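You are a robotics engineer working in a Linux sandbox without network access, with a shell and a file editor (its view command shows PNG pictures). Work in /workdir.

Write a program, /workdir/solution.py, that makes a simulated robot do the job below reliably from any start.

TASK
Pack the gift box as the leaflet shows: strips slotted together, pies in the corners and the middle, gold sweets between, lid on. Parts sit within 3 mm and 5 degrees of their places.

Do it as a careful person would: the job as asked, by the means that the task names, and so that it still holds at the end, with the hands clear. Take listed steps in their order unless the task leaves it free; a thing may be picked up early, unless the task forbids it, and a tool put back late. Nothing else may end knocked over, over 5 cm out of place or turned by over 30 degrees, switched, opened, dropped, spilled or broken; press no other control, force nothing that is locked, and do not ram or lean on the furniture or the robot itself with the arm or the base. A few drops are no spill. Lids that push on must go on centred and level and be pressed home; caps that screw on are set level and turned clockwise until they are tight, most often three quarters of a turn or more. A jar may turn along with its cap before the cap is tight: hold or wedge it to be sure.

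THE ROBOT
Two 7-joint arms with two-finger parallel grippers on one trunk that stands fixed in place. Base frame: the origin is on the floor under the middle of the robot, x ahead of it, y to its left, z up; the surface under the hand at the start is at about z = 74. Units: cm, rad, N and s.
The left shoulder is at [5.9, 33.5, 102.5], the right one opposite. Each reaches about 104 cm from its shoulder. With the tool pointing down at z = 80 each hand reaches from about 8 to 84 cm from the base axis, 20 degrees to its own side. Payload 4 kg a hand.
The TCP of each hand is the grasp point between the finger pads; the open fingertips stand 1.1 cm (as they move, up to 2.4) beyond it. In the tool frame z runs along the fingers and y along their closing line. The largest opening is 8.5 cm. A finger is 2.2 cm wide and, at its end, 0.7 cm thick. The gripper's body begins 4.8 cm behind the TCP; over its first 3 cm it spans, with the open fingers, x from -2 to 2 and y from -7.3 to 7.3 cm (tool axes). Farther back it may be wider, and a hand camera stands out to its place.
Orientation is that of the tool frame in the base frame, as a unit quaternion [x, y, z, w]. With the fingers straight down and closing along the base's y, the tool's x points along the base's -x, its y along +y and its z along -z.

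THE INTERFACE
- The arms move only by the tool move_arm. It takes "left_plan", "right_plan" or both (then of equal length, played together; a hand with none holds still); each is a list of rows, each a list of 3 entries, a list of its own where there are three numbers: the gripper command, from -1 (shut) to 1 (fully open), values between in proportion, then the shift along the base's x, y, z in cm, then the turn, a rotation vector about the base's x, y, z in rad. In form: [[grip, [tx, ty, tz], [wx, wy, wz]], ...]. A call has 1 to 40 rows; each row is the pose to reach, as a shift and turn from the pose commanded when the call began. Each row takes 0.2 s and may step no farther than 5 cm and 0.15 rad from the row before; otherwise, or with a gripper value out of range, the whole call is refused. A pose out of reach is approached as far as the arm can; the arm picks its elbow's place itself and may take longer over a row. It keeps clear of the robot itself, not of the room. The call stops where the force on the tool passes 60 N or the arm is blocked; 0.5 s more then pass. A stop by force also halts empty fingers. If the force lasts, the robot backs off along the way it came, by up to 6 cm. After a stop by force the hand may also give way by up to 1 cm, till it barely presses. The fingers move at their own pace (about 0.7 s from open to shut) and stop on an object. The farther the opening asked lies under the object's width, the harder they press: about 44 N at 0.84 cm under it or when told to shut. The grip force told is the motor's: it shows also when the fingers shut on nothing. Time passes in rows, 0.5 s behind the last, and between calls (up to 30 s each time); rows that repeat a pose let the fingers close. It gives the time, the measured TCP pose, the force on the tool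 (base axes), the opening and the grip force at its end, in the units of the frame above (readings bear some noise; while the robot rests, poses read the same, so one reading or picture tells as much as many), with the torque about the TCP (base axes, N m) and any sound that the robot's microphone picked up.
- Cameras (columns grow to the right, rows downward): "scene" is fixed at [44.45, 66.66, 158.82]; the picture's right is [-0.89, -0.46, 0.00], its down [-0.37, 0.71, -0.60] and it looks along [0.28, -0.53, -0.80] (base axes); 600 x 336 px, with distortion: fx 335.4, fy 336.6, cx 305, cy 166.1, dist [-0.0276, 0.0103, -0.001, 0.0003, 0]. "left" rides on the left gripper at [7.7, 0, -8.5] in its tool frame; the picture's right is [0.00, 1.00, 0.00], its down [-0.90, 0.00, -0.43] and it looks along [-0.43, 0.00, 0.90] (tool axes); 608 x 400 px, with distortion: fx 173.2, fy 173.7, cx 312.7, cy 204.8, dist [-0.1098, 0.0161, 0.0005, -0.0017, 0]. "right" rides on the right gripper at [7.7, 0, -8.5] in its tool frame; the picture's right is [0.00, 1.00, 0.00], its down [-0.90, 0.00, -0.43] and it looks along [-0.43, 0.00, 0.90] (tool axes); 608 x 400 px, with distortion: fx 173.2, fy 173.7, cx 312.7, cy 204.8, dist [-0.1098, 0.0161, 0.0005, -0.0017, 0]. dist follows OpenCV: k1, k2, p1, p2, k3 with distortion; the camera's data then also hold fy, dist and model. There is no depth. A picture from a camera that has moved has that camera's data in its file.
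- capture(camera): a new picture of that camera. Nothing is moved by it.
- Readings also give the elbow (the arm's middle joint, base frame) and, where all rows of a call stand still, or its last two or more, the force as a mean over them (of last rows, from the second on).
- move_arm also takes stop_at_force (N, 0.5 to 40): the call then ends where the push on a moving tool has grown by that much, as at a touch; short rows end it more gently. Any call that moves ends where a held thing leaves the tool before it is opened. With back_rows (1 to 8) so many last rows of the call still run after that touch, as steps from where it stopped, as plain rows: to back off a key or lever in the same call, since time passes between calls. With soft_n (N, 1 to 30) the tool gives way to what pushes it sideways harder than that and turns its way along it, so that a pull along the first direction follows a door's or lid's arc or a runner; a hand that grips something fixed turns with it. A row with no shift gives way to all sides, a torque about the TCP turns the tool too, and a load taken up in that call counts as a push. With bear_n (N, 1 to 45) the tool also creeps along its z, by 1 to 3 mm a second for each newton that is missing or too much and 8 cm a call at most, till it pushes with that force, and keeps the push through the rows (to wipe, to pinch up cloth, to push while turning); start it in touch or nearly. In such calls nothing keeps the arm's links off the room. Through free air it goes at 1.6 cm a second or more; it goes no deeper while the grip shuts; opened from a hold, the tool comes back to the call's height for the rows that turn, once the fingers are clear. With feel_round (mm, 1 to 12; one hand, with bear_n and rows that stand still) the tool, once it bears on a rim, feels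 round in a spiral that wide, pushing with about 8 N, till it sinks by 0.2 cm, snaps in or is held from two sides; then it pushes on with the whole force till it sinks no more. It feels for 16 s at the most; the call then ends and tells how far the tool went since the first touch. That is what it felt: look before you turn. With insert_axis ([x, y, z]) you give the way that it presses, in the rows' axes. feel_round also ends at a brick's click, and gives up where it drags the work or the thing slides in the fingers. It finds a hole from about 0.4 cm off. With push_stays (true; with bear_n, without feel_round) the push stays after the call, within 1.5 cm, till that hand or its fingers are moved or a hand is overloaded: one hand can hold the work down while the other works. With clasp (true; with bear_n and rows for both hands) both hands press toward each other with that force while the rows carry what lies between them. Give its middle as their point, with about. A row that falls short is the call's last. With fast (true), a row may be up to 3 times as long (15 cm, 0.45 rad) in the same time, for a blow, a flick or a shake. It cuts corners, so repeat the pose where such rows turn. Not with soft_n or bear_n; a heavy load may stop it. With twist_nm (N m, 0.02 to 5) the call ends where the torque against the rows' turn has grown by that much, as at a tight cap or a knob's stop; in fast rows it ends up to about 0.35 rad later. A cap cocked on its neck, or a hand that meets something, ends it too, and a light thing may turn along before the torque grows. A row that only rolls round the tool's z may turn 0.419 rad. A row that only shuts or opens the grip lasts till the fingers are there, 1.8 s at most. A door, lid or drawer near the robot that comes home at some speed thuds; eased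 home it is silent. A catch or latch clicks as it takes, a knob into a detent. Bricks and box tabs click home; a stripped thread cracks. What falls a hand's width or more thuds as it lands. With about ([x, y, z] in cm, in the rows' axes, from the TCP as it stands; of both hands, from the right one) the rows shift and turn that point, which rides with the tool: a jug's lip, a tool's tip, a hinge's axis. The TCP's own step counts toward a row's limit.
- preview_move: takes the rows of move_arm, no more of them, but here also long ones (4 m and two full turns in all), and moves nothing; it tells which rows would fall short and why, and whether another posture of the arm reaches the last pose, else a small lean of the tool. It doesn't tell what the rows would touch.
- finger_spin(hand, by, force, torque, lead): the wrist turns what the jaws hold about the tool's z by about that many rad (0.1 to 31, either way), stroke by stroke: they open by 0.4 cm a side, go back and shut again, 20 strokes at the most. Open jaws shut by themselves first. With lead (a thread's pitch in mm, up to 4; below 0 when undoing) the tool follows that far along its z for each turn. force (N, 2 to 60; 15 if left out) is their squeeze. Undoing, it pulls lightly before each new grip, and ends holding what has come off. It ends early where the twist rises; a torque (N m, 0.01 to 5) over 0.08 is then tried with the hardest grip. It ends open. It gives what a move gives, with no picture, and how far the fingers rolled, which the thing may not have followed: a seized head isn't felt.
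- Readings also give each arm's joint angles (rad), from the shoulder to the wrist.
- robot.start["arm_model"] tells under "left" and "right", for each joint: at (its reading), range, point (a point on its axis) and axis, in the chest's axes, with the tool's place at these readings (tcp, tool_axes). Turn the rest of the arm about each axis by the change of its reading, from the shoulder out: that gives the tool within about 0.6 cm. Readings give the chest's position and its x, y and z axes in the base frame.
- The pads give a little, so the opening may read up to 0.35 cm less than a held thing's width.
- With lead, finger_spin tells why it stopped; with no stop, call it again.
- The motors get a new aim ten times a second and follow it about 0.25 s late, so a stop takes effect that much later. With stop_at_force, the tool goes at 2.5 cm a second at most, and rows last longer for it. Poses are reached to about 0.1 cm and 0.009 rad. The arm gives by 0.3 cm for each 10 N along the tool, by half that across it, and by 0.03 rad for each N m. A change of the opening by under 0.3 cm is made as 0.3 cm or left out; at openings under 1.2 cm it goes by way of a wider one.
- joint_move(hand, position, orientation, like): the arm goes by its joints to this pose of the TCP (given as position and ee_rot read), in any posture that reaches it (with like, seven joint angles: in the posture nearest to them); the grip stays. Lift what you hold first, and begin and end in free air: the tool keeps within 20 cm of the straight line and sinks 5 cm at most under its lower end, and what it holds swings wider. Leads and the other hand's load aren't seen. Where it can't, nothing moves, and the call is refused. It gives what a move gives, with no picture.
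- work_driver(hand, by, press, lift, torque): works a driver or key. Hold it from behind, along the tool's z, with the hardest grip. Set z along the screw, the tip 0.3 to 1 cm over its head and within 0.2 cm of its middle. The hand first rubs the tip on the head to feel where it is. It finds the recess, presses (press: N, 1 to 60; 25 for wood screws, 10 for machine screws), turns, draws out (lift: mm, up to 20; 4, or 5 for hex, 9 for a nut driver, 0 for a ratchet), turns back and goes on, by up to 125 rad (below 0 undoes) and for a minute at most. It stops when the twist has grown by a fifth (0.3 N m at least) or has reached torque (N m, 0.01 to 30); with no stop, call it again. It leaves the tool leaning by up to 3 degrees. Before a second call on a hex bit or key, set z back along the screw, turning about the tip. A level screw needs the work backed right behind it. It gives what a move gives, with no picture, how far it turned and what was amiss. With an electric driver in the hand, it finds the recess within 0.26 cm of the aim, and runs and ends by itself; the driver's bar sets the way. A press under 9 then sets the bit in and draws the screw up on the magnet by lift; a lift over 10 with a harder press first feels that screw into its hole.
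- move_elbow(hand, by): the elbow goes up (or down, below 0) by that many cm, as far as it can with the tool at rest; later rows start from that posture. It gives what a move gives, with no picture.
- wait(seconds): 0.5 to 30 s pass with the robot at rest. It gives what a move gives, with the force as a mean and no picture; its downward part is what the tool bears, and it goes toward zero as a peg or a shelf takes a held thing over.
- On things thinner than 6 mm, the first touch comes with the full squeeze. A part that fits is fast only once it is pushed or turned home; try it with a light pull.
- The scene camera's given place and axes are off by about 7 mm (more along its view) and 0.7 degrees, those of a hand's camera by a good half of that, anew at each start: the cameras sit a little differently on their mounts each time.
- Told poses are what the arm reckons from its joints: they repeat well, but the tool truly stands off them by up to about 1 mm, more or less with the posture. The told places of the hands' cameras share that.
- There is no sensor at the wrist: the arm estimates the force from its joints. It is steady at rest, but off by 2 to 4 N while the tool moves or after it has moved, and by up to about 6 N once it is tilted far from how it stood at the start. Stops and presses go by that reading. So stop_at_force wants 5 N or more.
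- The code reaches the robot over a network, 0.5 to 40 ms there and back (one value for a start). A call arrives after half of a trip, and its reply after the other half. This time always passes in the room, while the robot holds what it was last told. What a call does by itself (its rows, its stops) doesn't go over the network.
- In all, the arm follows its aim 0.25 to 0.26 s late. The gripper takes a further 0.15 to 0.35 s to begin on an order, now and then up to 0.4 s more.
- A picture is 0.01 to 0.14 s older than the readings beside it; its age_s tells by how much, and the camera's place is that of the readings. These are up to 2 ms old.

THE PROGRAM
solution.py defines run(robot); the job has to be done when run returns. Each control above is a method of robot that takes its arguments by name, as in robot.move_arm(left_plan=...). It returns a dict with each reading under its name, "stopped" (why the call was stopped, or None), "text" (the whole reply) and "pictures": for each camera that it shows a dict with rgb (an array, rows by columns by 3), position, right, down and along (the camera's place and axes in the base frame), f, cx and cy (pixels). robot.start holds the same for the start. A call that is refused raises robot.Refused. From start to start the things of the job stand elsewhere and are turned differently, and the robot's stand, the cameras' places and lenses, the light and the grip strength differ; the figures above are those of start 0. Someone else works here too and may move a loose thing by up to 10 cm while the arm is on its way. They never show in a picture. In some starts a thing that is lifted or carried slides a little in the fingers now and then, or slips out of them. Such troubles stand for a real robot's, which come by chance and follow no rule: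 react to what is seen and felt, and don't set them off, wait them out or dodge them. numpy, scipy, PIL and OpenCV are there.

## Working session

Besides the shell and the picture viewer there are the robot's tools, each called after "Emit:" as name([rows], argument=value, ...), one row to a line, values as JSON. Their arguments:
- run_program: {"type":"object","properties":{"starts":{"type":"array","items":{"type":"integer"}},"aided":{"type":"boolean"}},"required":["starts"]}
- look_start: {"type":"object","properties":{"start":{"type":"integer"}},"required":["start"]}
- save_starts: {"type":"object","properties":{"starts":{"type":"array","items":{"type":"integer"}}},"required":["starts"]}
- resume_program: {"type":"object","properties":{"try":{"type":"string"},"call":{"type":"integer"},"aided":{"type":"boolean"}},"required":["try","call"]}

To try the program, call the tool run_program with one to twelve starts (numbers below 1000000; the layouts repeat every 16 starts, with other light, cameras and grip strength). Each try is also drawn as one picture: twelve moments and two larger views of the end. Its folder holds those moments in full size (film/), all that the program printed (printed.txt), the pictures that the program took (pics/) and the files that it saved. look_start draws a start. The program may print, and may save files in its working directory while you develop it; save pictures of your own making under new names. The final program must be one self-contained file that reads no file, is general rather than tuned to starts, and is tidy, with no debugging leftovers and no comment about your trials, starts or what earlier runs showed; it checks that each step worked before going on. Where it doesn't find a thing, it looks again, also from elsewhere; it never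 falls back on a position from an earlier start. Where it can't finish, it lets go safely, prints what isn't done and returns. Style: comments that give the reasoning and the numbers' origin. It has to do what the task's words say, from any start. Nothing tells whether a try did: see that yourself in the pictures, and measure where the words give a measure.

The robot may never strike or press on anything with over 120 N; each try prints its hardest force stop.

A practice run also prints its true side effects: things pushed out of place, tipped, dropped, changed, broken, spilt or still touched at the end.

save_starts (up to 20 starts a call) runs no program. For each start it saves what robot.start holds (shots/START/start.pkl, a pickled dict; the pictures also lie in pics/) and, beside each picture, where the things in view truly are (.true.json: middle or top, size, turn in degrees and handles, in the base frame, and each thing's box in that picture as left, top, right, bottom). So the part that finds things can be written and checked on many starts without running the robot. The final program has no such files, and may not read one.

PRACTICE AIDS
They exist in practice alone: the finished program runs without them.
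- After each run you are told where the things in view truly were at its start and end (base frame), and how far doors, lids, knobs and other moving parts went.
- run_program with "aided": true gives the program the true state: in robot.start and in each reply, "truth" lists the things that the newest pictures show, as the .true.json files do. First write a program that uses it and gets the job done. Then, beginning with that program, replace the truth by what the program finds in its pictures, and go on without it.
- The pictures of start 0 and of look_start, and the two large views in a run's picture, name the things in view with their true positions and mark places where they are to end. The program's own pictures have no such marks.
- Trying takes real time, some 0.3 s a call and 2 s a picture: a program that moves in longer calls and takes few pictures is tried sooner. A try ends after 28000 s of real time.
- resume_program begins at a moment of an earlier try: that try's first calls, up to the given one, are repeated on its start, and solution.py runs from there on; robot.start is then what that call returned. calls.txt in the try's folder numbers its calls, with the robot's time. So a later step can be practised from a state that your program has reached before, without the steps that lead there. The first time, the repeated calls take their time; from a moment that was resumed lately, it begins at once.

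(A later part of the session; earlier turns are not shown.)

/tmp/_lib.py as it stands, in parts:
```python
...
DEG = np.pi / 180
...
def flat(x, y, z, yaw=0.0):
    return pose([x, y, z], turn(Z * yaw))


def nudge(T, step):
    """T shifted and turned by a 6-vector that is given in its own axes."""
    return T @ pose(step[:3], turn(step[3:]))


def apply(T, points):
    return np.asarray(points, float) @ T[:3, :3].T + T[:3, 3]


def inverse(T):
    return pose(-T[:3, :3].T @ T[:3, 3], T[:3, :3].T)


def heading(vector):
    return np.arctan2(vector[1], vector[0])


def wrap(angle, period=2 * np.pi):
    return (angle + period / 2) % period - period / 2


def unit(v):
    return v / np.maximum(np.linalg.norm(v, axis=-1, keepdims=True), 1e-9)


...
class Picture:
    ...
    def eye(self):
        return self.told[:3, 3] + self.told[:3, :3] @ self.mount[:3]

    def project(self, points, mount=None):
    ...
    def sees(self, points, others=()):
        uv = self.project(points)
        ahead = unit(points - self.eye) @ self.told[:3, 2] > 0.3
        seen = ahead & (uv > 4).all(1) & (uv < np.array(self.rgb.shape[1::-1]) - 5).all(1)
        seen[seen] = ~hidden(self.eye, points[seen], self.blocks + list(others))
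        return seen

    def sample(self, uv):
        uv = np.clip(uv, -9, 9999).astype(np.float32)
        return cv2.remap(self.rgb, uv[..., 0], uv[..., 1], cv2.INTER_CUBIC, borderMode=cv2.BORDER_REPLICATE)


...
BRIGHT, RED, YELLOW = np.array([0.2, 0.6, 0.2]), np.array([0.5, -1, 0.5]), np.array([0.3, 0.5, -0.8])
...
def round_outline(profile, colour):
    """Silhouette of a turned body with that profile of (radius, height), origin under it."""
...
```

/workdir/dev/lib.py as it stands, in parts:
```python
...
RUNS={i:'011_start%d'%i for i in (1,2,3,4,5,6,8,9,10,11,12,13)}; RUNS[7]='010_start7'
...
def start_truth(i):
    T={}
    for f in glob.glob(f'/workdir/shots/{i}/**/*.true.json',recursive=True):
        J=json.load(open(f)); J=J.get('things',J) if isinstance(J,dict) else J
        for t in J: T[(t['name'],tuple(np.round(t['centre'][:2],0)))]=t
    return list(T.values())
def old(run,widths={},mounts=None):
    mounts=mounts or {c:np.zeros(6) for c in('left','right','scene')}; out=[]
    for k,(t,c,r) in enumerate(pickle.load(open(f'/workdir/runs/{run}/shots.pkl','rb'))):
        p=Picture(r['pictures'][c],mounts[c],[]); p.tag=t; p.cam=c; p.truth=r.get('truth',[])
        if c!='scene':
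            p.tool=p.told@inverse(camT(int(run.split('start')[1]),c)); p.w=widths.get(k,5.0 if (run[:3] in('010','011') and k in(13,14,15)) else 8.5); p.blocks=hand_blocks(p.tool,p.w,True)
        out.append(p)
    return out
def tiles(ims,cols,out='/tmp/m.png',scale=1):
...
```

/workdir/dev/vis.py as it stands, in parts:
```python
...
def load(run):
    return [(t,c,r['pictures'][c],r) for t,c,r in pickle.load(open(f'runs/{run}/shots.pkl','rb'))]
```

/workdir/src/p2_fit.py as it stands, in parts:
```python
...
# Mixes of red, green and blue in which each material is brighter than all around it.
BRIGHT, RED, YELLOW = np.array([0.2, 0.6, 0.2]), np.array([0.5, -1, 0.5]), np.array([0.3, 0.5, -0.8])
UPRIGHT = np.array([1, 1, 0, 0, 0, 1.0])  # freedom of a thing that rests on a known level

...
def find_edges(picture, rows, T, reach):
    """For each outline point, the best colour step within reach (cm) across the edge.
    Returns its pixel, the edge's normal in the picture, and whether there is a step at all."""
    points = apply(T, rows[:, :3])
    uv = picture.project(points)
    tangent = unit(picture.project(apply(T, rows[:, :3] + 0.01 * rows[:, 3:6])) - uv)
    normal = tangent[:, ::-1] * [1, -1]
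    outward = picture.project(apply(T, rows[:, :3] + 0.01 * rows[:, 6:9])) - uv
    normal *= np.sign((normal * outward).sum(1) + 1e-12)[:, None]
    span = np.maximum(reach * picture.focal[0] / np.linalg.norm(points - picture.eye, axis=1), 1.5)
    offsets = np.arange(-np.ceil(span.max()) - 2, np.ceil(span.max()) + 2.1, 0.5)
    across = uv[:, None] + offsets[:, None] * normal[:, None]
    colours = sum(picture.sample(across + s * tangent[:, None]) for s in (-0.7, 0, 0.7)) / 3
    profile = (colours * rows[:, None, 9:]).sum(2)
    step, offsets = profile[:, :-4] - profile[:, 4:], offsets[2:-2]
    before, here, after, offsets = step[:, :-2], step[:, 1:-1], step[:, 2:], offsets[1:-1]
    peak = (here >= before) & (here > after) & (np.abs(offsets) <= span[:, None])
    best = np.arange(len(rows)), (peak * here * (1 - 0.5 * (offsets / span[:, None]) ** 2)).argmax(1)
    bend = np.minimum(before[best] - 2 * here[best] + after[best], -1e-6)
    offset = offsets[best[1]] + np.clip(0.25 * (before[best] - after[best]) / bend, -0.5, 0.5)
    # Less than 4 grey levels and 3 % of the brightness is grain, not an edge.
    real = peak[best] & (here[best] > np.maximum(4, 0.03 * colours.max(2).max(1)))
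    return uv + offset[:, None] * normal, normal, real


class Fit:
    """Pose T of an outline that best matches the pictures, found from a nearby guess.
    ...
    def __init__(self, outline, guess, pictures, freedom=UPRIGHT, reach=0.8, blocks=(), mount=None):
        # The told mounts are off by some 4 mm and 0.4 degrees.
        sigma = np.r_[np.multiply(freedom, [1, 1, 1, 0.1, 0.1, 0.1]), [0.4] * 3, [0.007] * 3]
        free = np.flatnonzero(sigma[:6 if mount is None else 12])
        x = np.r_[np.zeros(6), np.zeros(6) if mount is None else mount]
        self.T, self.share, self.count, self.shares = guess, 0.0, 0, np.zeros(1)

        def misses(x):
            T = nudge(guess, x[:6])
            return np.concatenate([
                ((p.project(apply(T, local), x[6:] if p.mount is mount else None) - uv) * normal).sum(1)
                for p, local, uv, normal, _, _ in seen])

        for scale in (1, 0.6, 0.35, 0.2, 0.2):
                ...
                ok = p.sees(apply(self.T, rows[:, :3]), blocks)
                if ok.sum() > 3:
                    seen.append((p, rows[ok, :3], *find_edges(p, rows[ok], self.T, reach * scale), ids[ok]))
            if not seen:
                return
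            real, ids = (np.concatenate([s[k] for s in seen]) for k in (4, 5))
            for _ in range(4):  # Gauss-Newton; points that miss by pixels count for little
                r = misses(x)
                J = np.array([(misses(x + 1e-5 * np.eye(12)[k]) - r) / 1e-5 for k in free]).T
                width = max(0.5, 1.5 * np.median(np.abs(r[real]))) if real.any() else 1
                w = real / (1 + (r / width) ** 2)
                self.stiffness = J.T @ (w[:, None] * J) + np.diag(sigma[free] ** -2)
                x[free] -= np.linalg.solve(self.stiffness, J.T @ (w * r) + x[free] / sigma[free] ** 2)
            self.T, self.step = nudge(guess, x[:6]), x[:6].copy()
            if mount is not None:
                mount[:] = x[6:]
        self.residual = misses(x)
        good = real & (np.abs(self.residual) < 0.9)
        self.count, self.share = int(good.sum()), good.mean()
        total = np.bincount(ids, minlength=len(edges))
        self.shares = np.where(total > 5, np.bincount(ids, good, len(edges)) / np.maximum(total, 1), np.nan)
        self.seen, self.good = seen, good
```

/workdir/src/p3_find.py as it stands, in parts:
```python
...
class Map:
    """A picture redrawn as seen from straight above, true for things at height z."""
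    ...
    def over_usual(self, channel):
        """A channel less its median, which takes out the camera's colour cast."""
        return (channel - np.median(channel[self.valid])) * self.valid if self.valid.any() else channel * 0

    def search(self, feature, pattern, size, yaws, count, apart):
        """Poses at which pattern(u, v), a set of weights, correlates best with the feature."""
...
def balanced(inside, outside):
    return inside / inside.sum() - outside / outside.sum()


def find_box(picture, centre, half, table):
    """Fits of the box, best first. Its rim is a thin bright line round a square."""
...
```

```bash
cd /workdir; df -h . | tail -1; sed -i 's/Less than 4 grey levels and 3 % of/Less than 4 grey levels or 5 % of/; s/np.maximum(4, 0.03 \* colours/np.maximum(4, 0.05 * colours/' src/p2_fit.py
cat >> src/p3_find.py <<'E'


def find_strips(picture, centre, half, z):
    """Fits of the upright strips whose middles are at height z: long thin red bars."""
    m = Map(picture, centre, half, z + 0.6, 0.25)
    guesses = m.search(np.clip(m.over_usual(m.red) / 0.35, 0, 1),
                       lambda u, v: balanced((u < 8.5) & (v < 0.4),
                                             (u < 8.5) & (abs(v - 1.8) < 0.4) | (abs(u - 10.3) < 1.2) & (v < 0.7)),
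                       12, np.arange(0, 180, 2.5) * DEG, 14, 2.5)
    fits = [Fit(strip_outline, nudge(g, -0.6 * np.eye(6)[2]), [picture], reach=0.8) for g in guesses]
    found = []
    for fit in sorted(fits, key=lambda f: -f.count):
        offsets = [np.abs(apply(inverse(f.T), fit.T[:3, 3])) for f in found]
        if fit.count > 40 and fit.share > 0.6 and all(u > 15 or v > 1.5 for u, v, _ in offsets):
            found.append(fit)
    return found
E
cat >> dev/lib.py <<'E'
def calib(S,cam,ks):
    P=[S[k] for k in ks]; f=find_box(P[-1],[66,8],25,74)[0]
    P=[p for p in P if Fit(box_outline,f.T,[p],[1,1,1,0,0,1],1.2).share>.75]
    T=f.T.copy(); T[2,3]=78.2
    for r in (1.2,.5): f=Fit(box_outline,T,P,[1,1,0,0,0,1],r,mount=P[0].mount); T=f.T
    return f,len(P)
def draw(p,f,scale=3,pad=12):
    for (q,local,uv,n,real,ids) in f.seen:
        if q is p: break
    else: return np.zeros((10,10,3))
    m=p.project(apply(f.T,local)); lo=np.maximum(m.min(0).astype(int)-pad,0); hi=m.max(0).astype(int)+pad
    im=cv2.resize(np.ascontiguousarray(p.rgb[lo[1]:hi[1],lo[0]:hi[0]]),None,fx=scale,fy=scale,interpolation=cv2.INTER_CUBIC).clip(0,255).astype(np.uint8)
    for a,b,r in zip(m,uv,real):
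        cv2.circle(im,tuple(((a-lo+.5)*scale).astype(int).tolist()),1,(0,255,0) if r and np.linalg.norm(a-b)<3 else (0,0,255),-1)
    return im[::-1,::-1]
E
cat > /tmp/a.py <<'E'
exec(open('/workdir/dev/lib.py').read())
np.set_printoptions(precision=2,suppress=True,linewidth=200)
ims=[];MM={}
for i in sorted(RUNS):
    S=old(RUNS[i]); T=start_truth(i)
    f,n=calib(S,'left',(0,3,5,6)); g,n2=calib(S,'right',(1,4,12,15)); MM[i]={'left':S[0].mount,'right':S[1].mount,'scene':np.zeros(6)}
    tb=[t for t in S[5].truth if 'wooden' in t['name']]
    print(i,n,n2,'%.2f %.2f'%(f.share,np.median(abs(f.residual))),S[0].mount*[1,1,1,57,57,57],S[1].mount*[1,1,1,57,57,57],f.T[:2,3]-tb[0]['centre'][:2] if tb else '',g.T[:2,3]-f.T[:2,3])
    ts=[t for t in T if 'card' in t['name']]; c=np.mean([t['centre'] for t in ts],0)
    for k in (0,7):
        F=find_strips(S[k],c,20,75.7); s=''
        for q in sorted(F,key=lambda q:q.T[0,3]):
            t=min(ts,key=lambda t:np.linalg.norm(t['centre']-q.T[:3,3])); e=apply(inverse(q.T),t['centre'])
            s+=' (%.2f %.2f|%.1f s%.2f)'%(e[0],e[1],wrap(heading(q.T[:3,0])-t['yaw']*DEG,np.pi)/DEG,q.share)
        if k==7 or len(F)!=4: print('    ',k,s)
    row=[]
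    for q in sorted(F,key=lambda q:q.T[0,3])[:4]:
        u,v=np.meshgrid(np.arange(-9.5,9.5,.05),np.arange(-.7,.7,.05))
        row.append(S[7].sample(S[7].project(apply(q.T,np.stack([u,v,0*u+1.1],-1).reshape(-1,3))).reshape(*u.shape,2)))
    ims.append(np.vstack(row+[np.zeros((6,380,3))]))
tiles(ims,4); pickle.dump(MM,open('/tmp/MM.pkl','wb'))
E
python3 /tmp/a.py
```

```text
/dev/vda        252G  1.9G   80G   3% /
1 1 2 1.00 0.08 [-0.    0.33 -0.7  -0.07  0.21  0.1 ] [0.07 0.49 0.05 0.02 0.05 0.08] [ 5.03 -3.14] [-0.14  0.02]
     7  (0.23 0.11|0.5 s0.73) (0.14 0.20|0.5 s0.90) (0.20 0.23|0.4 s0.80) (0.11 0.17|0.3 s0.85)
2 4 4 0.98 0.17 [-0.08  0.55 -0.29 -0.56 -0.19 -0.03] [ 0.28  0.66 -1.   -0.06 -0.03 -0.08] [ 0.05 -0.09] [ 0.15 -0.04]
     7  (-0.02 -0.06|0.2 s0.64) (-0.08 0.08|-0.1 s0.93) (0.01 0.04|-0.1 s0.81) (0.00 0.10|-0.0 s0.88)
3 3 4 0.93 0.31 [ 0.43 -0.05  0.43 -0.23  0.25 -0.52] [ 0.14  0.08 -0.57 -0.49  0.02  0.6 ] [-0.01  0.01] [-0.02 -0.17]
     0  (-0.06 -0.02|-0.0 s0.87) (-0.12 -0.02|0.3 s0.64) (-0.13 -0.05|0.0 s0.72)
     7  (-0.04 -0.11|0.2 s0.76) (-0.08 -0.02|0.3 s0.91) (-0.15 0.02|-0.1 s0.79)
4 3 4 1.00 0.08 [ 0.42  0.24  0.53 -0.15  0.18  0.15] [ 0.25  0.1   0.63 -0.01 -0.18  0.36] [-0.12 -0.03] [ 0.14 -0.09]
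     7  (0.08 -0.16|0.0 s0.66) (0.07 0.02|0.2 s1.00) (0.13 0.02|0.0 s0.80) (0.06 0.01|0.0 s0.91)
5 4 4 1.00 0.19 [-0.25  0.02  0.09 -0.02 -0.41  0.25] [ 0.17 -0.12  0.33  0.06  0.25  0.51] [-0.22  0.01] [ 0.15 -0.33]
     7  (0.12 -0.19|-0.8 s0.90) (0.27 -0.01|-0.5 s0.75) (0.14 -0.06|-0.9 s0.85)
6 4 4 1.00 0.20 [ 0.31  0.16 -0.55 -0.2  -0.03  0.69] [ 0.54  0.05 -0.39 -0.07  0.41 -0.27] [0.04 0.09] [0.03 0.21]
     0  (-0.03 0.22|0.1 s0.64) (-0.09 0.19|-0.2 s0.65)
     7  (-0.02 0.02|-0.0 s0.78) (-0.05 0.01|0.1 s0.80) (-0.15 0.17|-0.2 s0.71)
7 4 4 0.97 0.12 [-0.27  0.19 -0.87  0.11 -0.22  0.16] [-0.39 -0.35  0.68 -0.04 -0.29  0.06] [-0.    0.04] [-0.17 -0.32]
     0  (0.07 0.10|0.7 s0.88) (-0.01 0.12|0.4 s0.86) (-0.12 0.17|1.0 s0.83)
     7  (-0.07 -0.08|0.6 s0.61) (-0.14 0.00|0.5 s0.92) (-0.16 0.06|0.3 s0.69) (-0.17 0.06|0.2 s0.86)
8 4 4 1.00 0.12 [-0.3   0.3  -1.02  0.15  0.16 -0.24] [-0.41  0.13  0.13 -0.27  0.39  0.26] [-0.05  0.03] [ 0.19 -0.12]
     7  (-0.00 -0.15|0.4 s0.64) (-0.12 -0.13|0.2 s0.89) (0.04 0.01|0.4 s0.82) (-0.05 0.01|0.1 s0.71)
9 4 4 0.97 0.13 [ 0.22 -0.01 -0.62 -0.3   0.08 -0.56] [ 0.26  0.35 -0.24  0.33 -0.27  0.01] [-0.03  0.01] [0.37 0.02]
     7  (-0.00 -0.06|0.5 s0.80) (-0.06 0.11|0.2 s0.61) (-0.01 0.09|0.3 s0.74)
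10 3 4 0.99 0.21 [-0.36  0.38  0.25 -0.37  0.12 -0.1 ] [ 0.01 -0.29 -0.59 -0.38 -0.07  0.04] [-0.01  0.03] [ 0.15 -0.16]
     0 
     7  (-0.03 0.01|-0.1 s0.89) (-0.08 0.09|-0.1 s0.79)
11 4 4 0.98 0.12 [ 0.02 -0.06  0.19 -0.12 -0.01 -0.25] [ 0.42 -0.14  0.39 -0.39  0.19 -0.03] [0.1 0.1] [-0.11 -0.19]
     7  (-0.01 0.14|0.5 s0.82) (-0.11 0.21|0.2 s0.66) (-0.11 0.21|0.3 s0.91)
12 4 4 0.97 0.16 [-0.25  0.08 -0.74  0.16  0.25 -0.46] [-0.02 -0.14 -0.03 -0.    0.15  0.34] [-0.05  0.01] [-0.08 -0.15]
     7  (0.06 -0.09|0.4 s0.79) (0.04 -0.01|0.4 s0.89) (-0.01 0.10|0.4 s0.67) (0.05 0.08|0.2 s0.85)
13 4 4 1.00 0.14 [-0.18  0.4   0.18 -0.03 -0.41 -0.34] [-0.09  0.18  0.91 -0.29  0.02 -0.02] [0.03 0.01] [-0.07 -0.16]
     7  (-0.08 -0.01|-0.1 s0.91) (-0.12 0.03|-0.2 s0.66) (-0.08 0.03|-0.2 s0.89)
```

View /tmp/m.png

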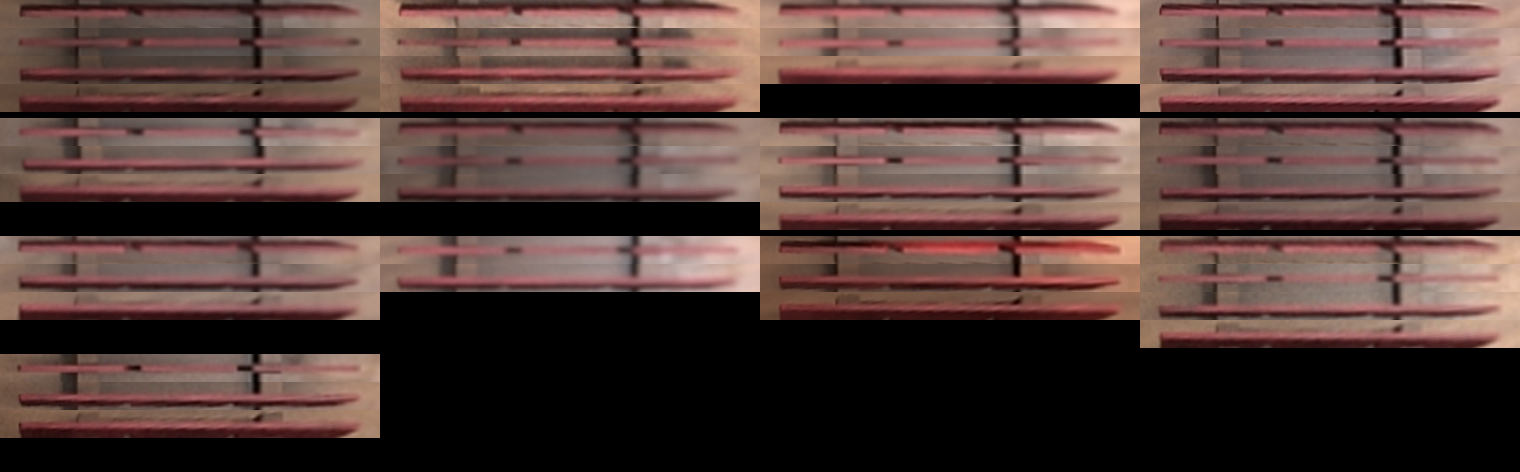

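```bash
cd /workdir; sed -i 's/np.array(\[0.5, -1, 0.5\])/np.array([0.4, -1, 0.25])/' src/p2_fit.py; python3 /tmp/a.py | grep -v '^[0-9]' | cut -c1-130
cat > /tmp/b.py <<'E'
exec(open('/workdir/dev/lib.py').read())
np.set_printoptions(precision=2,suppress=True,linewidth=200)
MM=pickle.load(open('/tmp/MM.pkl','rb'))
# side views of a pie and a sweet, redrawn on the upright plane through their axis
ims=[]
for i,k in ((4,5),(9,5),(12,5),(8,13),(4,13),(12,13)):
    S=old(RUNS[i],mounts=MM[i]); p=S[k]
    for nm in ('pie','sweet'):
        ts=[t for t in start_truth(i) if nm in t['name'] and p.sees(np.array([t['centre']],float))[0]]
        if not ts: ims.append(np.zeros((9,9,3))); continue
        t=min(ts,key=lambda t:np.linalg.norm(t['centre']-p.eye)) if k==5 else max(ts,key=lambda t:abs(t['centre'][1]-p.eye[1]))
        c=np.array(t['centre']); ray=unit(c-p.eye); ex=unit(np.cross(ray,Z)); ey=np.cross(ex,ray)
        u,v=np.meshgrid(np.arange(-3,3,.025),np.arange(3,-3,-.025))
        im=p.sample(p.project((c+u[...,None]*ex+v[...,None]*ey).reshape(-1,3)).reshape(*u.shape,2)).clip(0,255).astype(np.uint8)
        cv2.putText(im,'%d deg z%.2f'%(np.degrees(np.arcsin(-ray[2])),c[2]),(2,14),0,.5,(255,255,0),1); ims.append(im)
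tiles(ims,6)
E
python3 /tmp/b.py
```

```text
     7  (0.24 0.14|0.2 s0.94) (0.20 0.22|0.6 s0.63) (0.20 0.24|0.5 s0.96) (0.13 0.18|0.5 s0.71)
     7  (0.03 -0.01|-0.2 s0.95) (0.03 0.03|0.1 s0.64) (0.01 0.05|0.2 s0.82) (0.01 0.12|0.1 s0.71)
     0  (0.03 -0.19|0.0 s0.74) (0.05 -0.30|0.1 s0.66) (-0.03 -0.28|-0.0 s0.78)
     7  (-0.01 -0.04|-0.0 s0.90) (-0.02 -0.02|0.4 s0.88) (-0.03 0.01|0.3 s0.88) (-0.10 0.02|0.1 s0.78)
     7  (0.11 -0.10|-0.0 s0.95) (0.09 0.01|0.3 s0.88) (0.13 0.02|0.3 s0.94) (0.08 0.03|0.2 s0.87)
     7  (0.12 -0.20|-0.9 s0.93) (0.16 -0.18|-0.8 s0.76) (0.15 -0.07|-0.4 s0.92) (0.15 -0.05|-0.7 s0.79)
     0  (0.04 -0.01|-0.4 s0.74) (-0.02 -0.17|-0.4 s0.63) (0.06 -0.13|-0.3 s0.71)
     7  (0.03 0.10|-0.3 s0.92) (0.03 0.01|0.2 s0.88) (-0.05 0.08|0.1 s0.81) (-0.04 0.12|-0.1 s0.72)
     7  (-0.04 -0.03|0.3 s0.95) (-0.06 0.01|0.6 s0.77) (-0.11 0.04|0.5 s0.98) (-0.15 0.05|0.5 s0.77)
     0  (0.01 -0.12|0.1 s0.88) (0.01 -0.15|0.2 s0.85)
     7  (0.04 -0.13|0.1 s0.94) (0.01 -0.14|0.2 s0.87) (0.04 -0.06|0.5 s0.96) (-0.02 0.02|0.4 s0.82)
     0  (0.08 -0.29|0.1 s0.67) (-0.12 15.31|-27.9 s0.81)
     7  (0.07 0.01|0.3 s0.94) (-0.01 0.09|0.6 s0.85) (0.04 0.10|0.4 s0.78)
     0  (0.06 -0.08|-0.0 s0.61) (0.02 -0.20|0.2 s0.63) (0.03 -0.10|0.0 s0.81)
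     7  (0.08 -0.03|-0.3 s0.84) (0.08 0.01|-0.2 s0.90) (0.05 0.01|0.2 s0.96) (0.02 0.14|-0.2 s0.72)
     7  (0.02 0.13|0.4 s0.95) (-0.08 0.22|0.4 s0.98) (-0.09 0.22|0.4 s0.88)
     7  (0.07 -0.05|0.2 s0.88) (0.11 -0.01|0.4 s0.80) (0.03 0.05|0.4 s0.88) (0.05 0.09|0.4 s0.78)
     7  (0.01 -0.04|-0.1 s0.95) (0.02 0.01|0.2 s0.75) (-0.06 0.04|0.0 s0.97) (-0.04 0.04|-0.0 s0.83)
```

View /tmp/m.png

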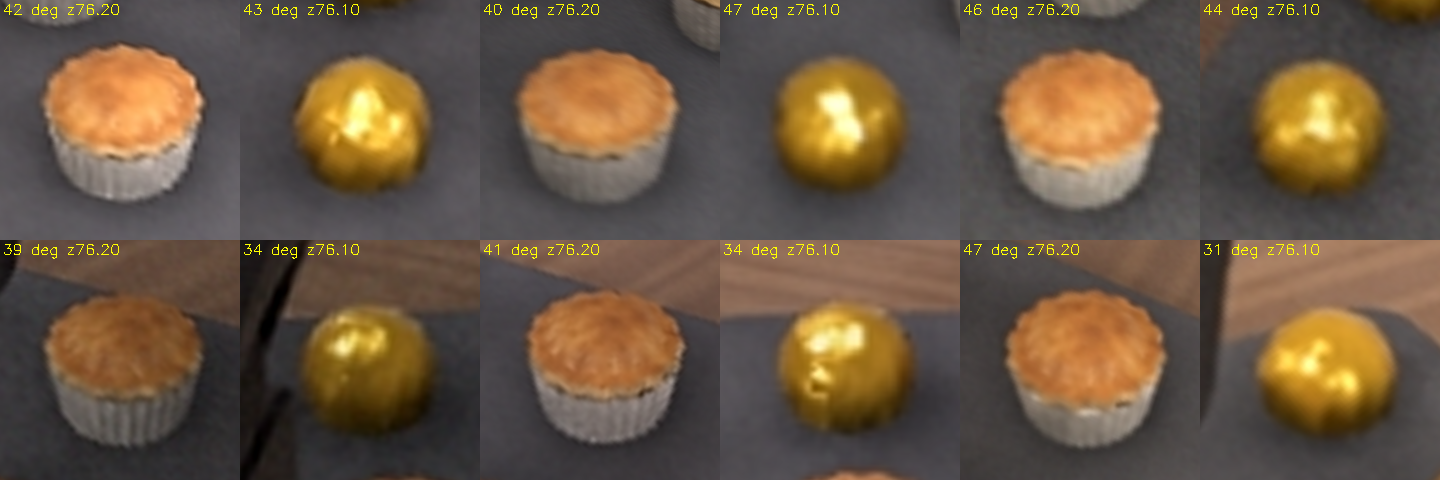

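```bash
cd /workdir; cat > /tmp/b.py <<'E'
exec(open('/workdir/dev/lib.py').read())
np.set_printoptions(precision=2,suppress=True,linewidth=200)
MM=pickle.load(open('/tmp/MM.pkl','rb'))
D=[]
for i in (2,3,4,5,6,8,9,10,11,12,13):
    S=old(RUNS[i],mounts=MM[i]); D.append((i,S,start_truth(i)))
def ev(nm,prof,col):
    o=round_outline(prof,col); R=[];E=[];sh=[]
    for i,S,T in D[::2]:
        for t in [t for t in T if nm in t['name']][:3]:
            f=Fit(o,flat(*t['centre'][:2],74.8),[S[12],S[13],S[14]],[1,1,1,0,0,0],.6)
            if f.share>.5: R.append((np.mean(np.minimum(abs(f.residual),1)),np.median(f.residual),f.step[2],f.share))
    return np.mean(R,0).round(3).tolist(),np.std(R,0)[2].round(3),len(R)
for r,h,dh in((1.9,2.05,.1),(1.95,2.05,.1),(1.85,2.05,.1),(1.9,2.1,0),(1.9,2.0,.2)):
    print(r,h,dh,ev('pie',[(r,h),(r,h+dh),(1.2,2.5),(.01,2.7)],YELLOW))
for r,h0,rb in((1.72,.5,1.6),(1.66,.5,1.55),(1.66,.8,1.5),(1.66,.8,1.6),(1.7,.8,1.5),(1.66,1.0,1.5)):
    print(r,h0,rb,ev('sweet',[(rb,0)]+[(r*np.cos(a),h0+(2.6-h0)*np.sin(a)) for a in np.linspace(0,1.5,9)],YELLOW))
ims=[]
for i,S,T in D[:1]+D[6:7]+D[8:9]:
    for t in [t for t in T if 'card' in t['name']]:
        f=Fit(strip_outline,flat(*t['centre'],t['yaw']*DEG),[S[7]],reach=.8); ims.append(draw(S[7],f,4,10))
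tiles(ims,12)
E
python3 /tmp/b.py
```

```text
1.9 2.05 0.1 ([0.345, 0.097, -0.222, 0.957], np.float64(0.053), 18)
1.95 2.05 0.1 ([0.56, 0.533, -0.31, 0.765], np.float64(0.063), 18)
1.85 2.05 0.1 ([0.423, -0.292, -0.129, 0.882], np.float64(0.095), 18)
1.9 2.1 0 ([0.354, -0.009, -0.196, 0.948], np.float64(0.064), 18)
1.9 2.0 0.2 ([0.373, 0.21, -0.249, 0.931], np.float64(0.051), 18)
1.72 0.5 1.6 ([0.543, 0.481, -0.263, 0.714], np.float64(0.481), 18)
1.66 0.5 1.55 ([0.415, 0.268, -0.047, 0.864], np.float64(0.33), 18)
1.66 0.8 1.5 ([0.419, 0.297, -0.156, 0.865], np.float64(0.342), 18)
1.66 0.8 1.6 ([0.532, 0.48, -0.266, 0.735], np.float64(0.465), 18)
1.7 0.8 1.5 ([0.498, 0.404, -0.275, 0.788], np.float64(0.4), 18)
1.66 1.0 1.5 ([0.467, 0.373, -0.279, 0.799], np.float64(0.391), 18)
```

View /tmp/m.png

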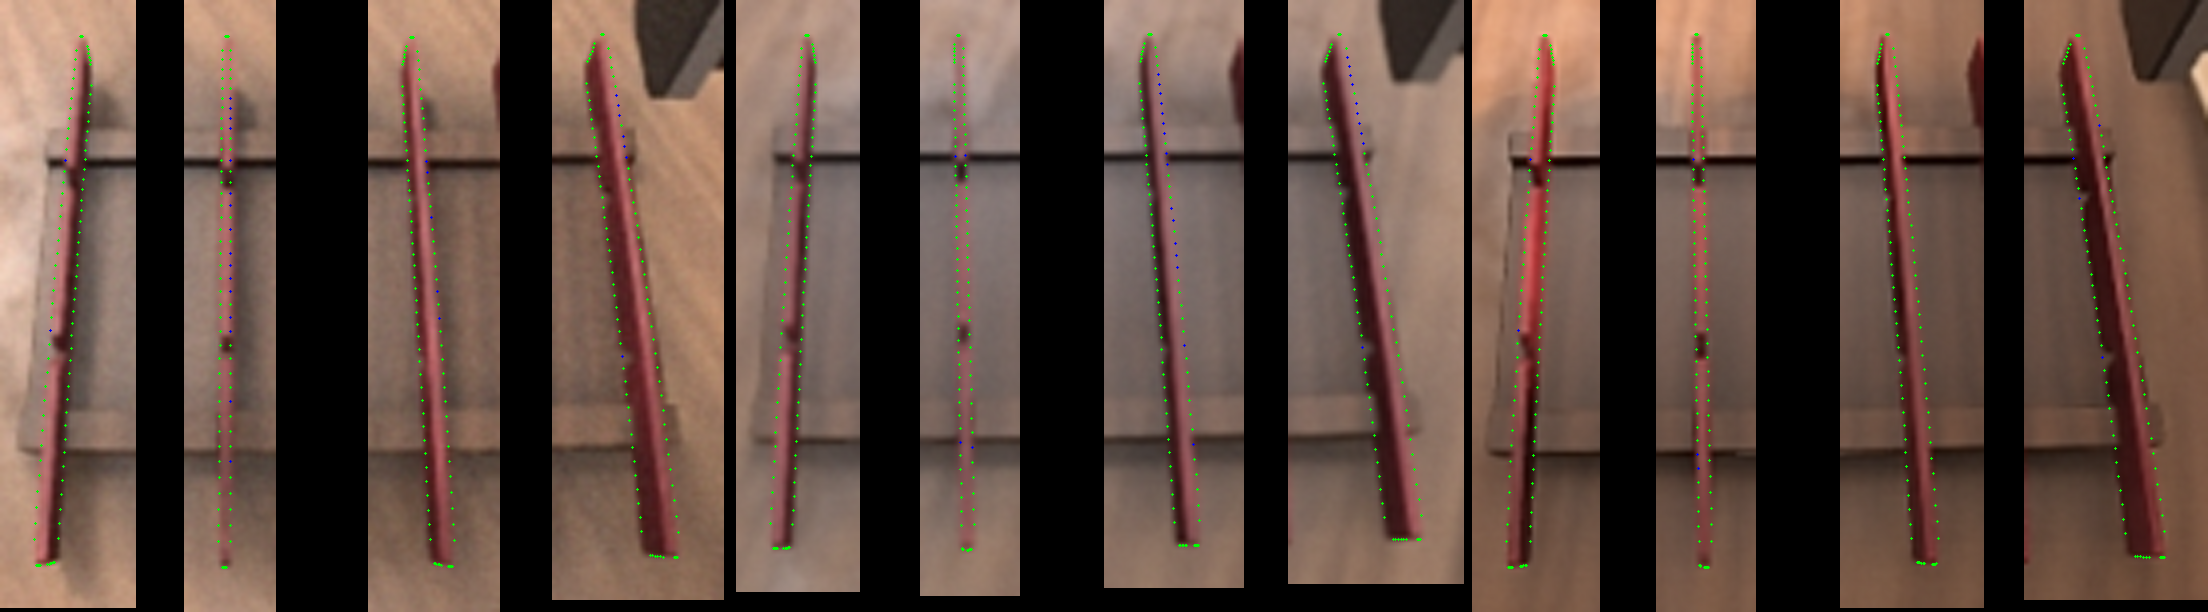

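```bash
cd /workdir; python3 - <<'E'
s=open('src/p2_fit.py').read()
s=s.replace('''        sigma = np.r_[np.multiply(freedom, [1, 1, 1, 0.1, 0.1, 0.1]), [0.4] * 3, [0.007] * 3]
        free = np.flatnonzero(sigma[:6 if mount is None else 12])
        x = np.r_[np.zeros(6), np.zeros(6) if mount is None else mount]
''','''        # The seventh unknown is how many pixels the blur moves all edges outwards.
        sigma = np.r_[np.multiply(freedom, [1, 1, 1, 0.1, 0.1, 0.1]), 0.2, [0.4] * 3, [0.007] * 3]
        free = np.flatnonzero(sigma[:7 if mount is None else 13])
        x = np.r_[np.zeros(7), np.zeros(6) if mount is None else mount]
''')
s=s.replace('''            return np.concatenate([
                ((p.project(apply(T, local), x[6:] if''','''            return x[6] + np.concatenate([
                ((p.project(apply(T, local), x[7:] if''')
s=s.replace("np.eye(12)[k]","np.eye(13)[k]").replace("mount[:] = x[6:]","mount[:] = x[7:]").replace("x[:6].copy()","x[:7].copy()")
s=s.replace('''    profile = (colours * rows[:, None, 9:]).sum(2)
''','''    profile = (colours * rows[:, None, 9:]).sum(2)
    if NORM and rows[0, 11] < 0:
        level = colours.max(2) + NORM
        profile *= level.mean(1, keepdims=True) / level
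''')
s=s.replace("UPRIGHT =","NORM = 0\nUPRIGHT =")
open('src/p2_fit.py','w').write(s)
E
python3 /tmp/a.py | cut -c1-130 | awk 'NR<=2 || /^    +0/ || /^    +7/' | head -16
cat > /tmp/b.py <<'E'
exec(open('/workdir/dev/lib.py').read())
np.set_printoptions(precision=3,suppress=True,linewidth=200)
MM=pickle.load(open('/tmp/MM.pkl','rb'))
D=[]
for i in (2,3,4,5,6,8,9,10,11,12,13):
    S=old(RUNS[i],mounts=MM[i]); D.append((i,S,start_truth(i)))
def ev(nm,prof,col):
    o=round_outline(prof,col); R=[];E=[];sh=[]
    for i,S,T in D:
        for t in [t for t in T if nm in t['name']][:3]:
            f=Fit(o,flat(*t['centre'][:2],74.8),[S[12],S[13],S[14]],[1,1,1,0,0,0],.6)
            if f.share>.5:
                R.append((np.mean(np.minimum(abs(f.residual),1)),f.step[6],f.step[2],f.share))
    return np.mean(R,0),np.std(R,0)[1:3],len(R)
for NORM in (0,30):
  for r,h,dh in((1.9,1.85,.05),(1.9,1.8,.15)):
    print(NORM,r,h,dh,ev('pie',[(r,h),(r,h+dh),(1.2,2.4),(.01,2.7)],YELLOW))
  for r,h0,rb in((1.66,.5,1.55),(1.66,.8,1.45),(1.66,.3,1.6),(1.66,.6,1.4)):
    print(NORM,r,h0,rb,ev('sweet',[(rb,0)]+[(r*np.cos(a),h0+(2.6-h0)*np.sin(a)) for a in np.linspace(0,1.5,9)],YELLOW))
E
python3 /tmp/b.py
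```

```text
1 1 2 1.00 0.08 [-0.    0.33 -0.7  -0.07  0.2   0.1 ] [0.07 0.51 0.06 0.02 0.05 0.08] [ 5.03 -3.14] [-0.11  0.03]
     7  (0.24 0.14|0.2 s0.94) (0.15 0.23|0.5 s0.87) (0.19 0.24|0.5 s0.95) (0.12 0.18|0.5 s0.72)
     7  (0.04 -0.00|-0.2 s0.95) (-0.01 0.07|-0.1 s0.68) (-0.01 0.08|0.2 s0.88) (-0.00 0.12|0.1 s0.79)
     7  (0.01 -0.01|-0.1 s0.98) (-0.04 0.01|0.3 s0.91) (0.00 0.03|0.2 s0.89) (-0.07 0.04|0.0 s0.85)
     7  (0.11 -0.10|-0.0 s0.95) (0.06 0.01|0.2 s0.92) (0.14 0.02|0.3 s0.94) (0.07 0.03|0.2 s0.87)
     7  (0.14 -0.20|-0.9 s0.96) (0.11 -0.18|-0.7 s0.85) (0.15 -0.06|-0.4 s0.92) (0.16 -0.06|-0.7 s0.77)
     7  (0.05 0.11|-0.3 s0.93) (-0.00 0.01|0.1 s0.94) (-0.02 0.06|0.2 s0.93) (-0.04 0.12|-0.1 s0.72)
     7  (-0.04 -0.03|0.3 s0.95) (-0.08 0.01|0.6 s0.89) (-0.11 0.04|0.5 s0.97) (-0.15 0.06|0.5 s0.77)
     7  (0.04 -0.12|0.1 s0.94) (-0.01 -0.14|0.2 s0.89) (0.04 -0.06|0.4 s0.96) (-0.03 0.03|0.3 s0.82)
     0  (0.12 -0.22|0.5 s1.00) (0.12 -0.25|0.5 s0.93) (0.08 -0.27|0.6 s0.88) (0.10 -0.27|0.7 s0.90) (-0.03 15.31|-28.1 s0.80)
     7  (0.08 0.01|0.3 s0.98) (0.01 0.08|0.7 s0.88) (0.03 0.11|0.4 s0.78)
     7  (0.11 -0.01|-0.3 s0.93) (0.06 0.01|-0.2 s0.91) (0.07 0.01|0.1 s0.97) (0.04 0.14|-0.1 s0.76)
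     0  (0.07 -0.06|0.6 s0.93) (-0.04 -0.05|0.9 s0.92) (-0.04 -0.08|0.7 s0.93) (-0.03 -0.03|0.8 s0.94) (-1.50 14.12|6.2 s0.75)
     7  (0.02 0.14|0.4 s0.96) (-0.08 0.22|0.4 s0.98) (-0.10 0.22|0.4 s0.88)
     7  (0.08 -0.04|0.2 s0.91) (0.09 -0.01|0.4 s0.88) (0.05 0.04|0.5 s0.87) (0.06 0.09|0.3 s0.77)
     7  (0.01 -0.04|-0.2 s0.95) (0.00 0.00|0.1 s0.91) (-0.06 0.04|0.0 s0.97) (-0.04 0.05|-0.0 s0.86)
0 1.9 1.85 0.05 (array([ 0.34 , -0.044,  0.031,  0.953]), array([0.056, 0.06 ]), 33)
0 1.9 1.8 0.15 (array([ 0.332, -0.134,  0.015,  0.957]), array([0.045, 0.052]), 33)
0 1.66 0.5 1.55 (array([ 0.359, -0.215,  0.032,  0.907]), array([0.088, 0.284]), 33)
0 1.66 0.8 1.45 (array([ 0.325, -0.196, -0.058,  0.928]), array([0.092, 0.26 ]), 33)
0 1.66 0.3 1.6 (array([ 0.404, -0.216,  0.078,  0.876]), array([0.083, 0.303]), 33)
0 1.66 0.6 1.4 (array([ 0.358, -0.102, -0.036,  0.914]), array([0.066, 0.221]), 33)
30 1.9 1.85 0.05 (array([0.469, 0.367, 0.144, 0.834]), array([0.105, 0.09 ]), 33)
30 1.9 1.8 0.15 (array([0.46 , 0.352, 0.09 , 0.845]), array([0.096, 0.089]), 33)
30 1.66 0.5 1.55 (array([0.333, 0.169, 0.304, 0.936]), array([0.115, 0.16 ]), 33)
30 1.66 0.8 1.45 (array([0.311, 0.197, 0.217, 0.953]), array([0.126, 0.195]), 33)
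30 1.66 0.3 1.6 (array([0.371, 0.154, 0.332, 0.914]), array([0.108, 0.16 ]), 33)
30 1.66 0.6 1.4 (array([0.354, 0.278, 0.25 , 0.935]), array([0.144, 0.258]), 33)
```

```bash
cd /workdir; cat > /tmp/b.py <<'E'
exec(open('/workdir/dev/lib.py').read())
np.set_printoptions(precision=3,suppress=True,linewidth=200)
MM=pickle.load(open('/tmp/MM.pkl','rb'))
D=[]
for i in (2,3,4,5,6,8,9,10,11,12,13):
    S=old(RUNS[i],mounts=MM[i]); D.append((i,S,start_truth(i)))
PIE=round_outline([(1.9,1.85),(1.9,1.92),(1.2,2.4),(.01,2.7)],YELLOW)
def ev(prof,col,ims=None):
    global NORM
    o=round_outline(prof,col); E={4:[],12:[],14:[]}
    for i,S,T in D:
      for k in E:
        n=NORM; NORM=0
        e=[Fit(PIE,flat(*t['centre'][:2],74.8),[S[k]],[1,1,0,0,0,0],.6) for t in T if 'pie' in t['name']]; NORM=n
        e=np.median([f.step[:2] for f in e if f.count>30],0)
        for t in [t for t in T if 'sweet' in t['name']]:
            f=Fit(o,flat(*t['centre'][:2],74.8),[S[k]],[1,1,0,0,0,0],.6)
            if f.count>30:
                r=unit((f.T[:3,3]-S[k].eye)[:2]); d=f.step[:2]-e; E[k].append((d@r,d@[-r[1],r[0]],f.share))
                if ims is not None and k==14 and len(ims)<16 and i in(2,3,9,12): ims.append(draw(S[k],f,5,5))
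    return ' '.join(str(np.median(v,0))+str(1.48*np.median(abs(v-np.median(v,0)),0)[:2]) for v in map(np.array,E.values()))
ims=[]
for NORM in (0,30,80):
  for r,h0,rb in((1.66,.8,1.45),(1.66,.6,1.4),(1.66,1.0,1.4)):
    print(NORM,r,h0,rb,ev([(rb,0)]+[(r*np.cos(a),h0+(2.6-h0)*np.sin(a)) for a in np.linspace(0,1.5,9)],YELLOW,ims if NORM==80 else None))
tiles(ims,8)
E
python3 /tmp/b.py
```

```text
0 1.66 0.8 1.45 [ 0.092 -0.026  0.933][0.088 0.053] [ 0.06  -0.026  0.925][0.042 0.052] [ 0.015 -0.059  0.942][0.039 0.051]
0 1.66 0.6 1.4 [ 0.134 -0.026  0.95 ][0.069 0.046] [ 0.1   -0.026  0.942][0.045 0.052] [ 0.044 -0.059  0.941][0.038 0.053]
0 1.66 1.0 1.4 [ 0.019 -0.027  0.933][0.07  0.051] [-0.003 -0.029  0.925][0.047 0.055] [-0.05  -0.053  0.933][0.044 0.049]
30 1.66 0.8 1.45 [ 0.113 -0.053  1.   ][0.055 0.042] [ 0.087 -0.036  1.   ][0.041 0.047] [ 0.047 -0.073  0.967][0.035 0.048]
30 1.66 0.6 1.4 [ 0.126 -0.055  1.   ][0.048 0.044] [ 0.116 -0.04   0.983][0.03  0.048] [ 0.068 -0.069  0.9  ][0.036 0.035]
30 1.66 1.0 1.4 [ 0.05  -0.053  1.   ][0.052 0.042] [ 0.029 -0.035  1.   ][0.041 0.047] [-0.024 -0.072  0.983][0.035 0.048]
80 1.66 0.8 1.45 [ 0.103 -0.049  1.   ][0.062 0.04 ] [ 0.078 -0.033  1.   ][0.039 0.045] [ 0.046 -0.064  0.983][0.042 0.05 ]
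80 1.66 0.6 1.4 [ 0.13  -0.046  1.   ][0.055 0.039] [ 0.111 -0.035  1.   ][0.037 0.05 ] [ 0.066 -0.064  0.933][0.037 0.041]
80 1.66 1.0 1.4 [ 0.034 -0.049  1.   ][0.057 0.04 ] [ 0.014 -0.032  1.   ][0.038 0.046] [-0.026 -0.065  0.983][0.037 0.043]
```

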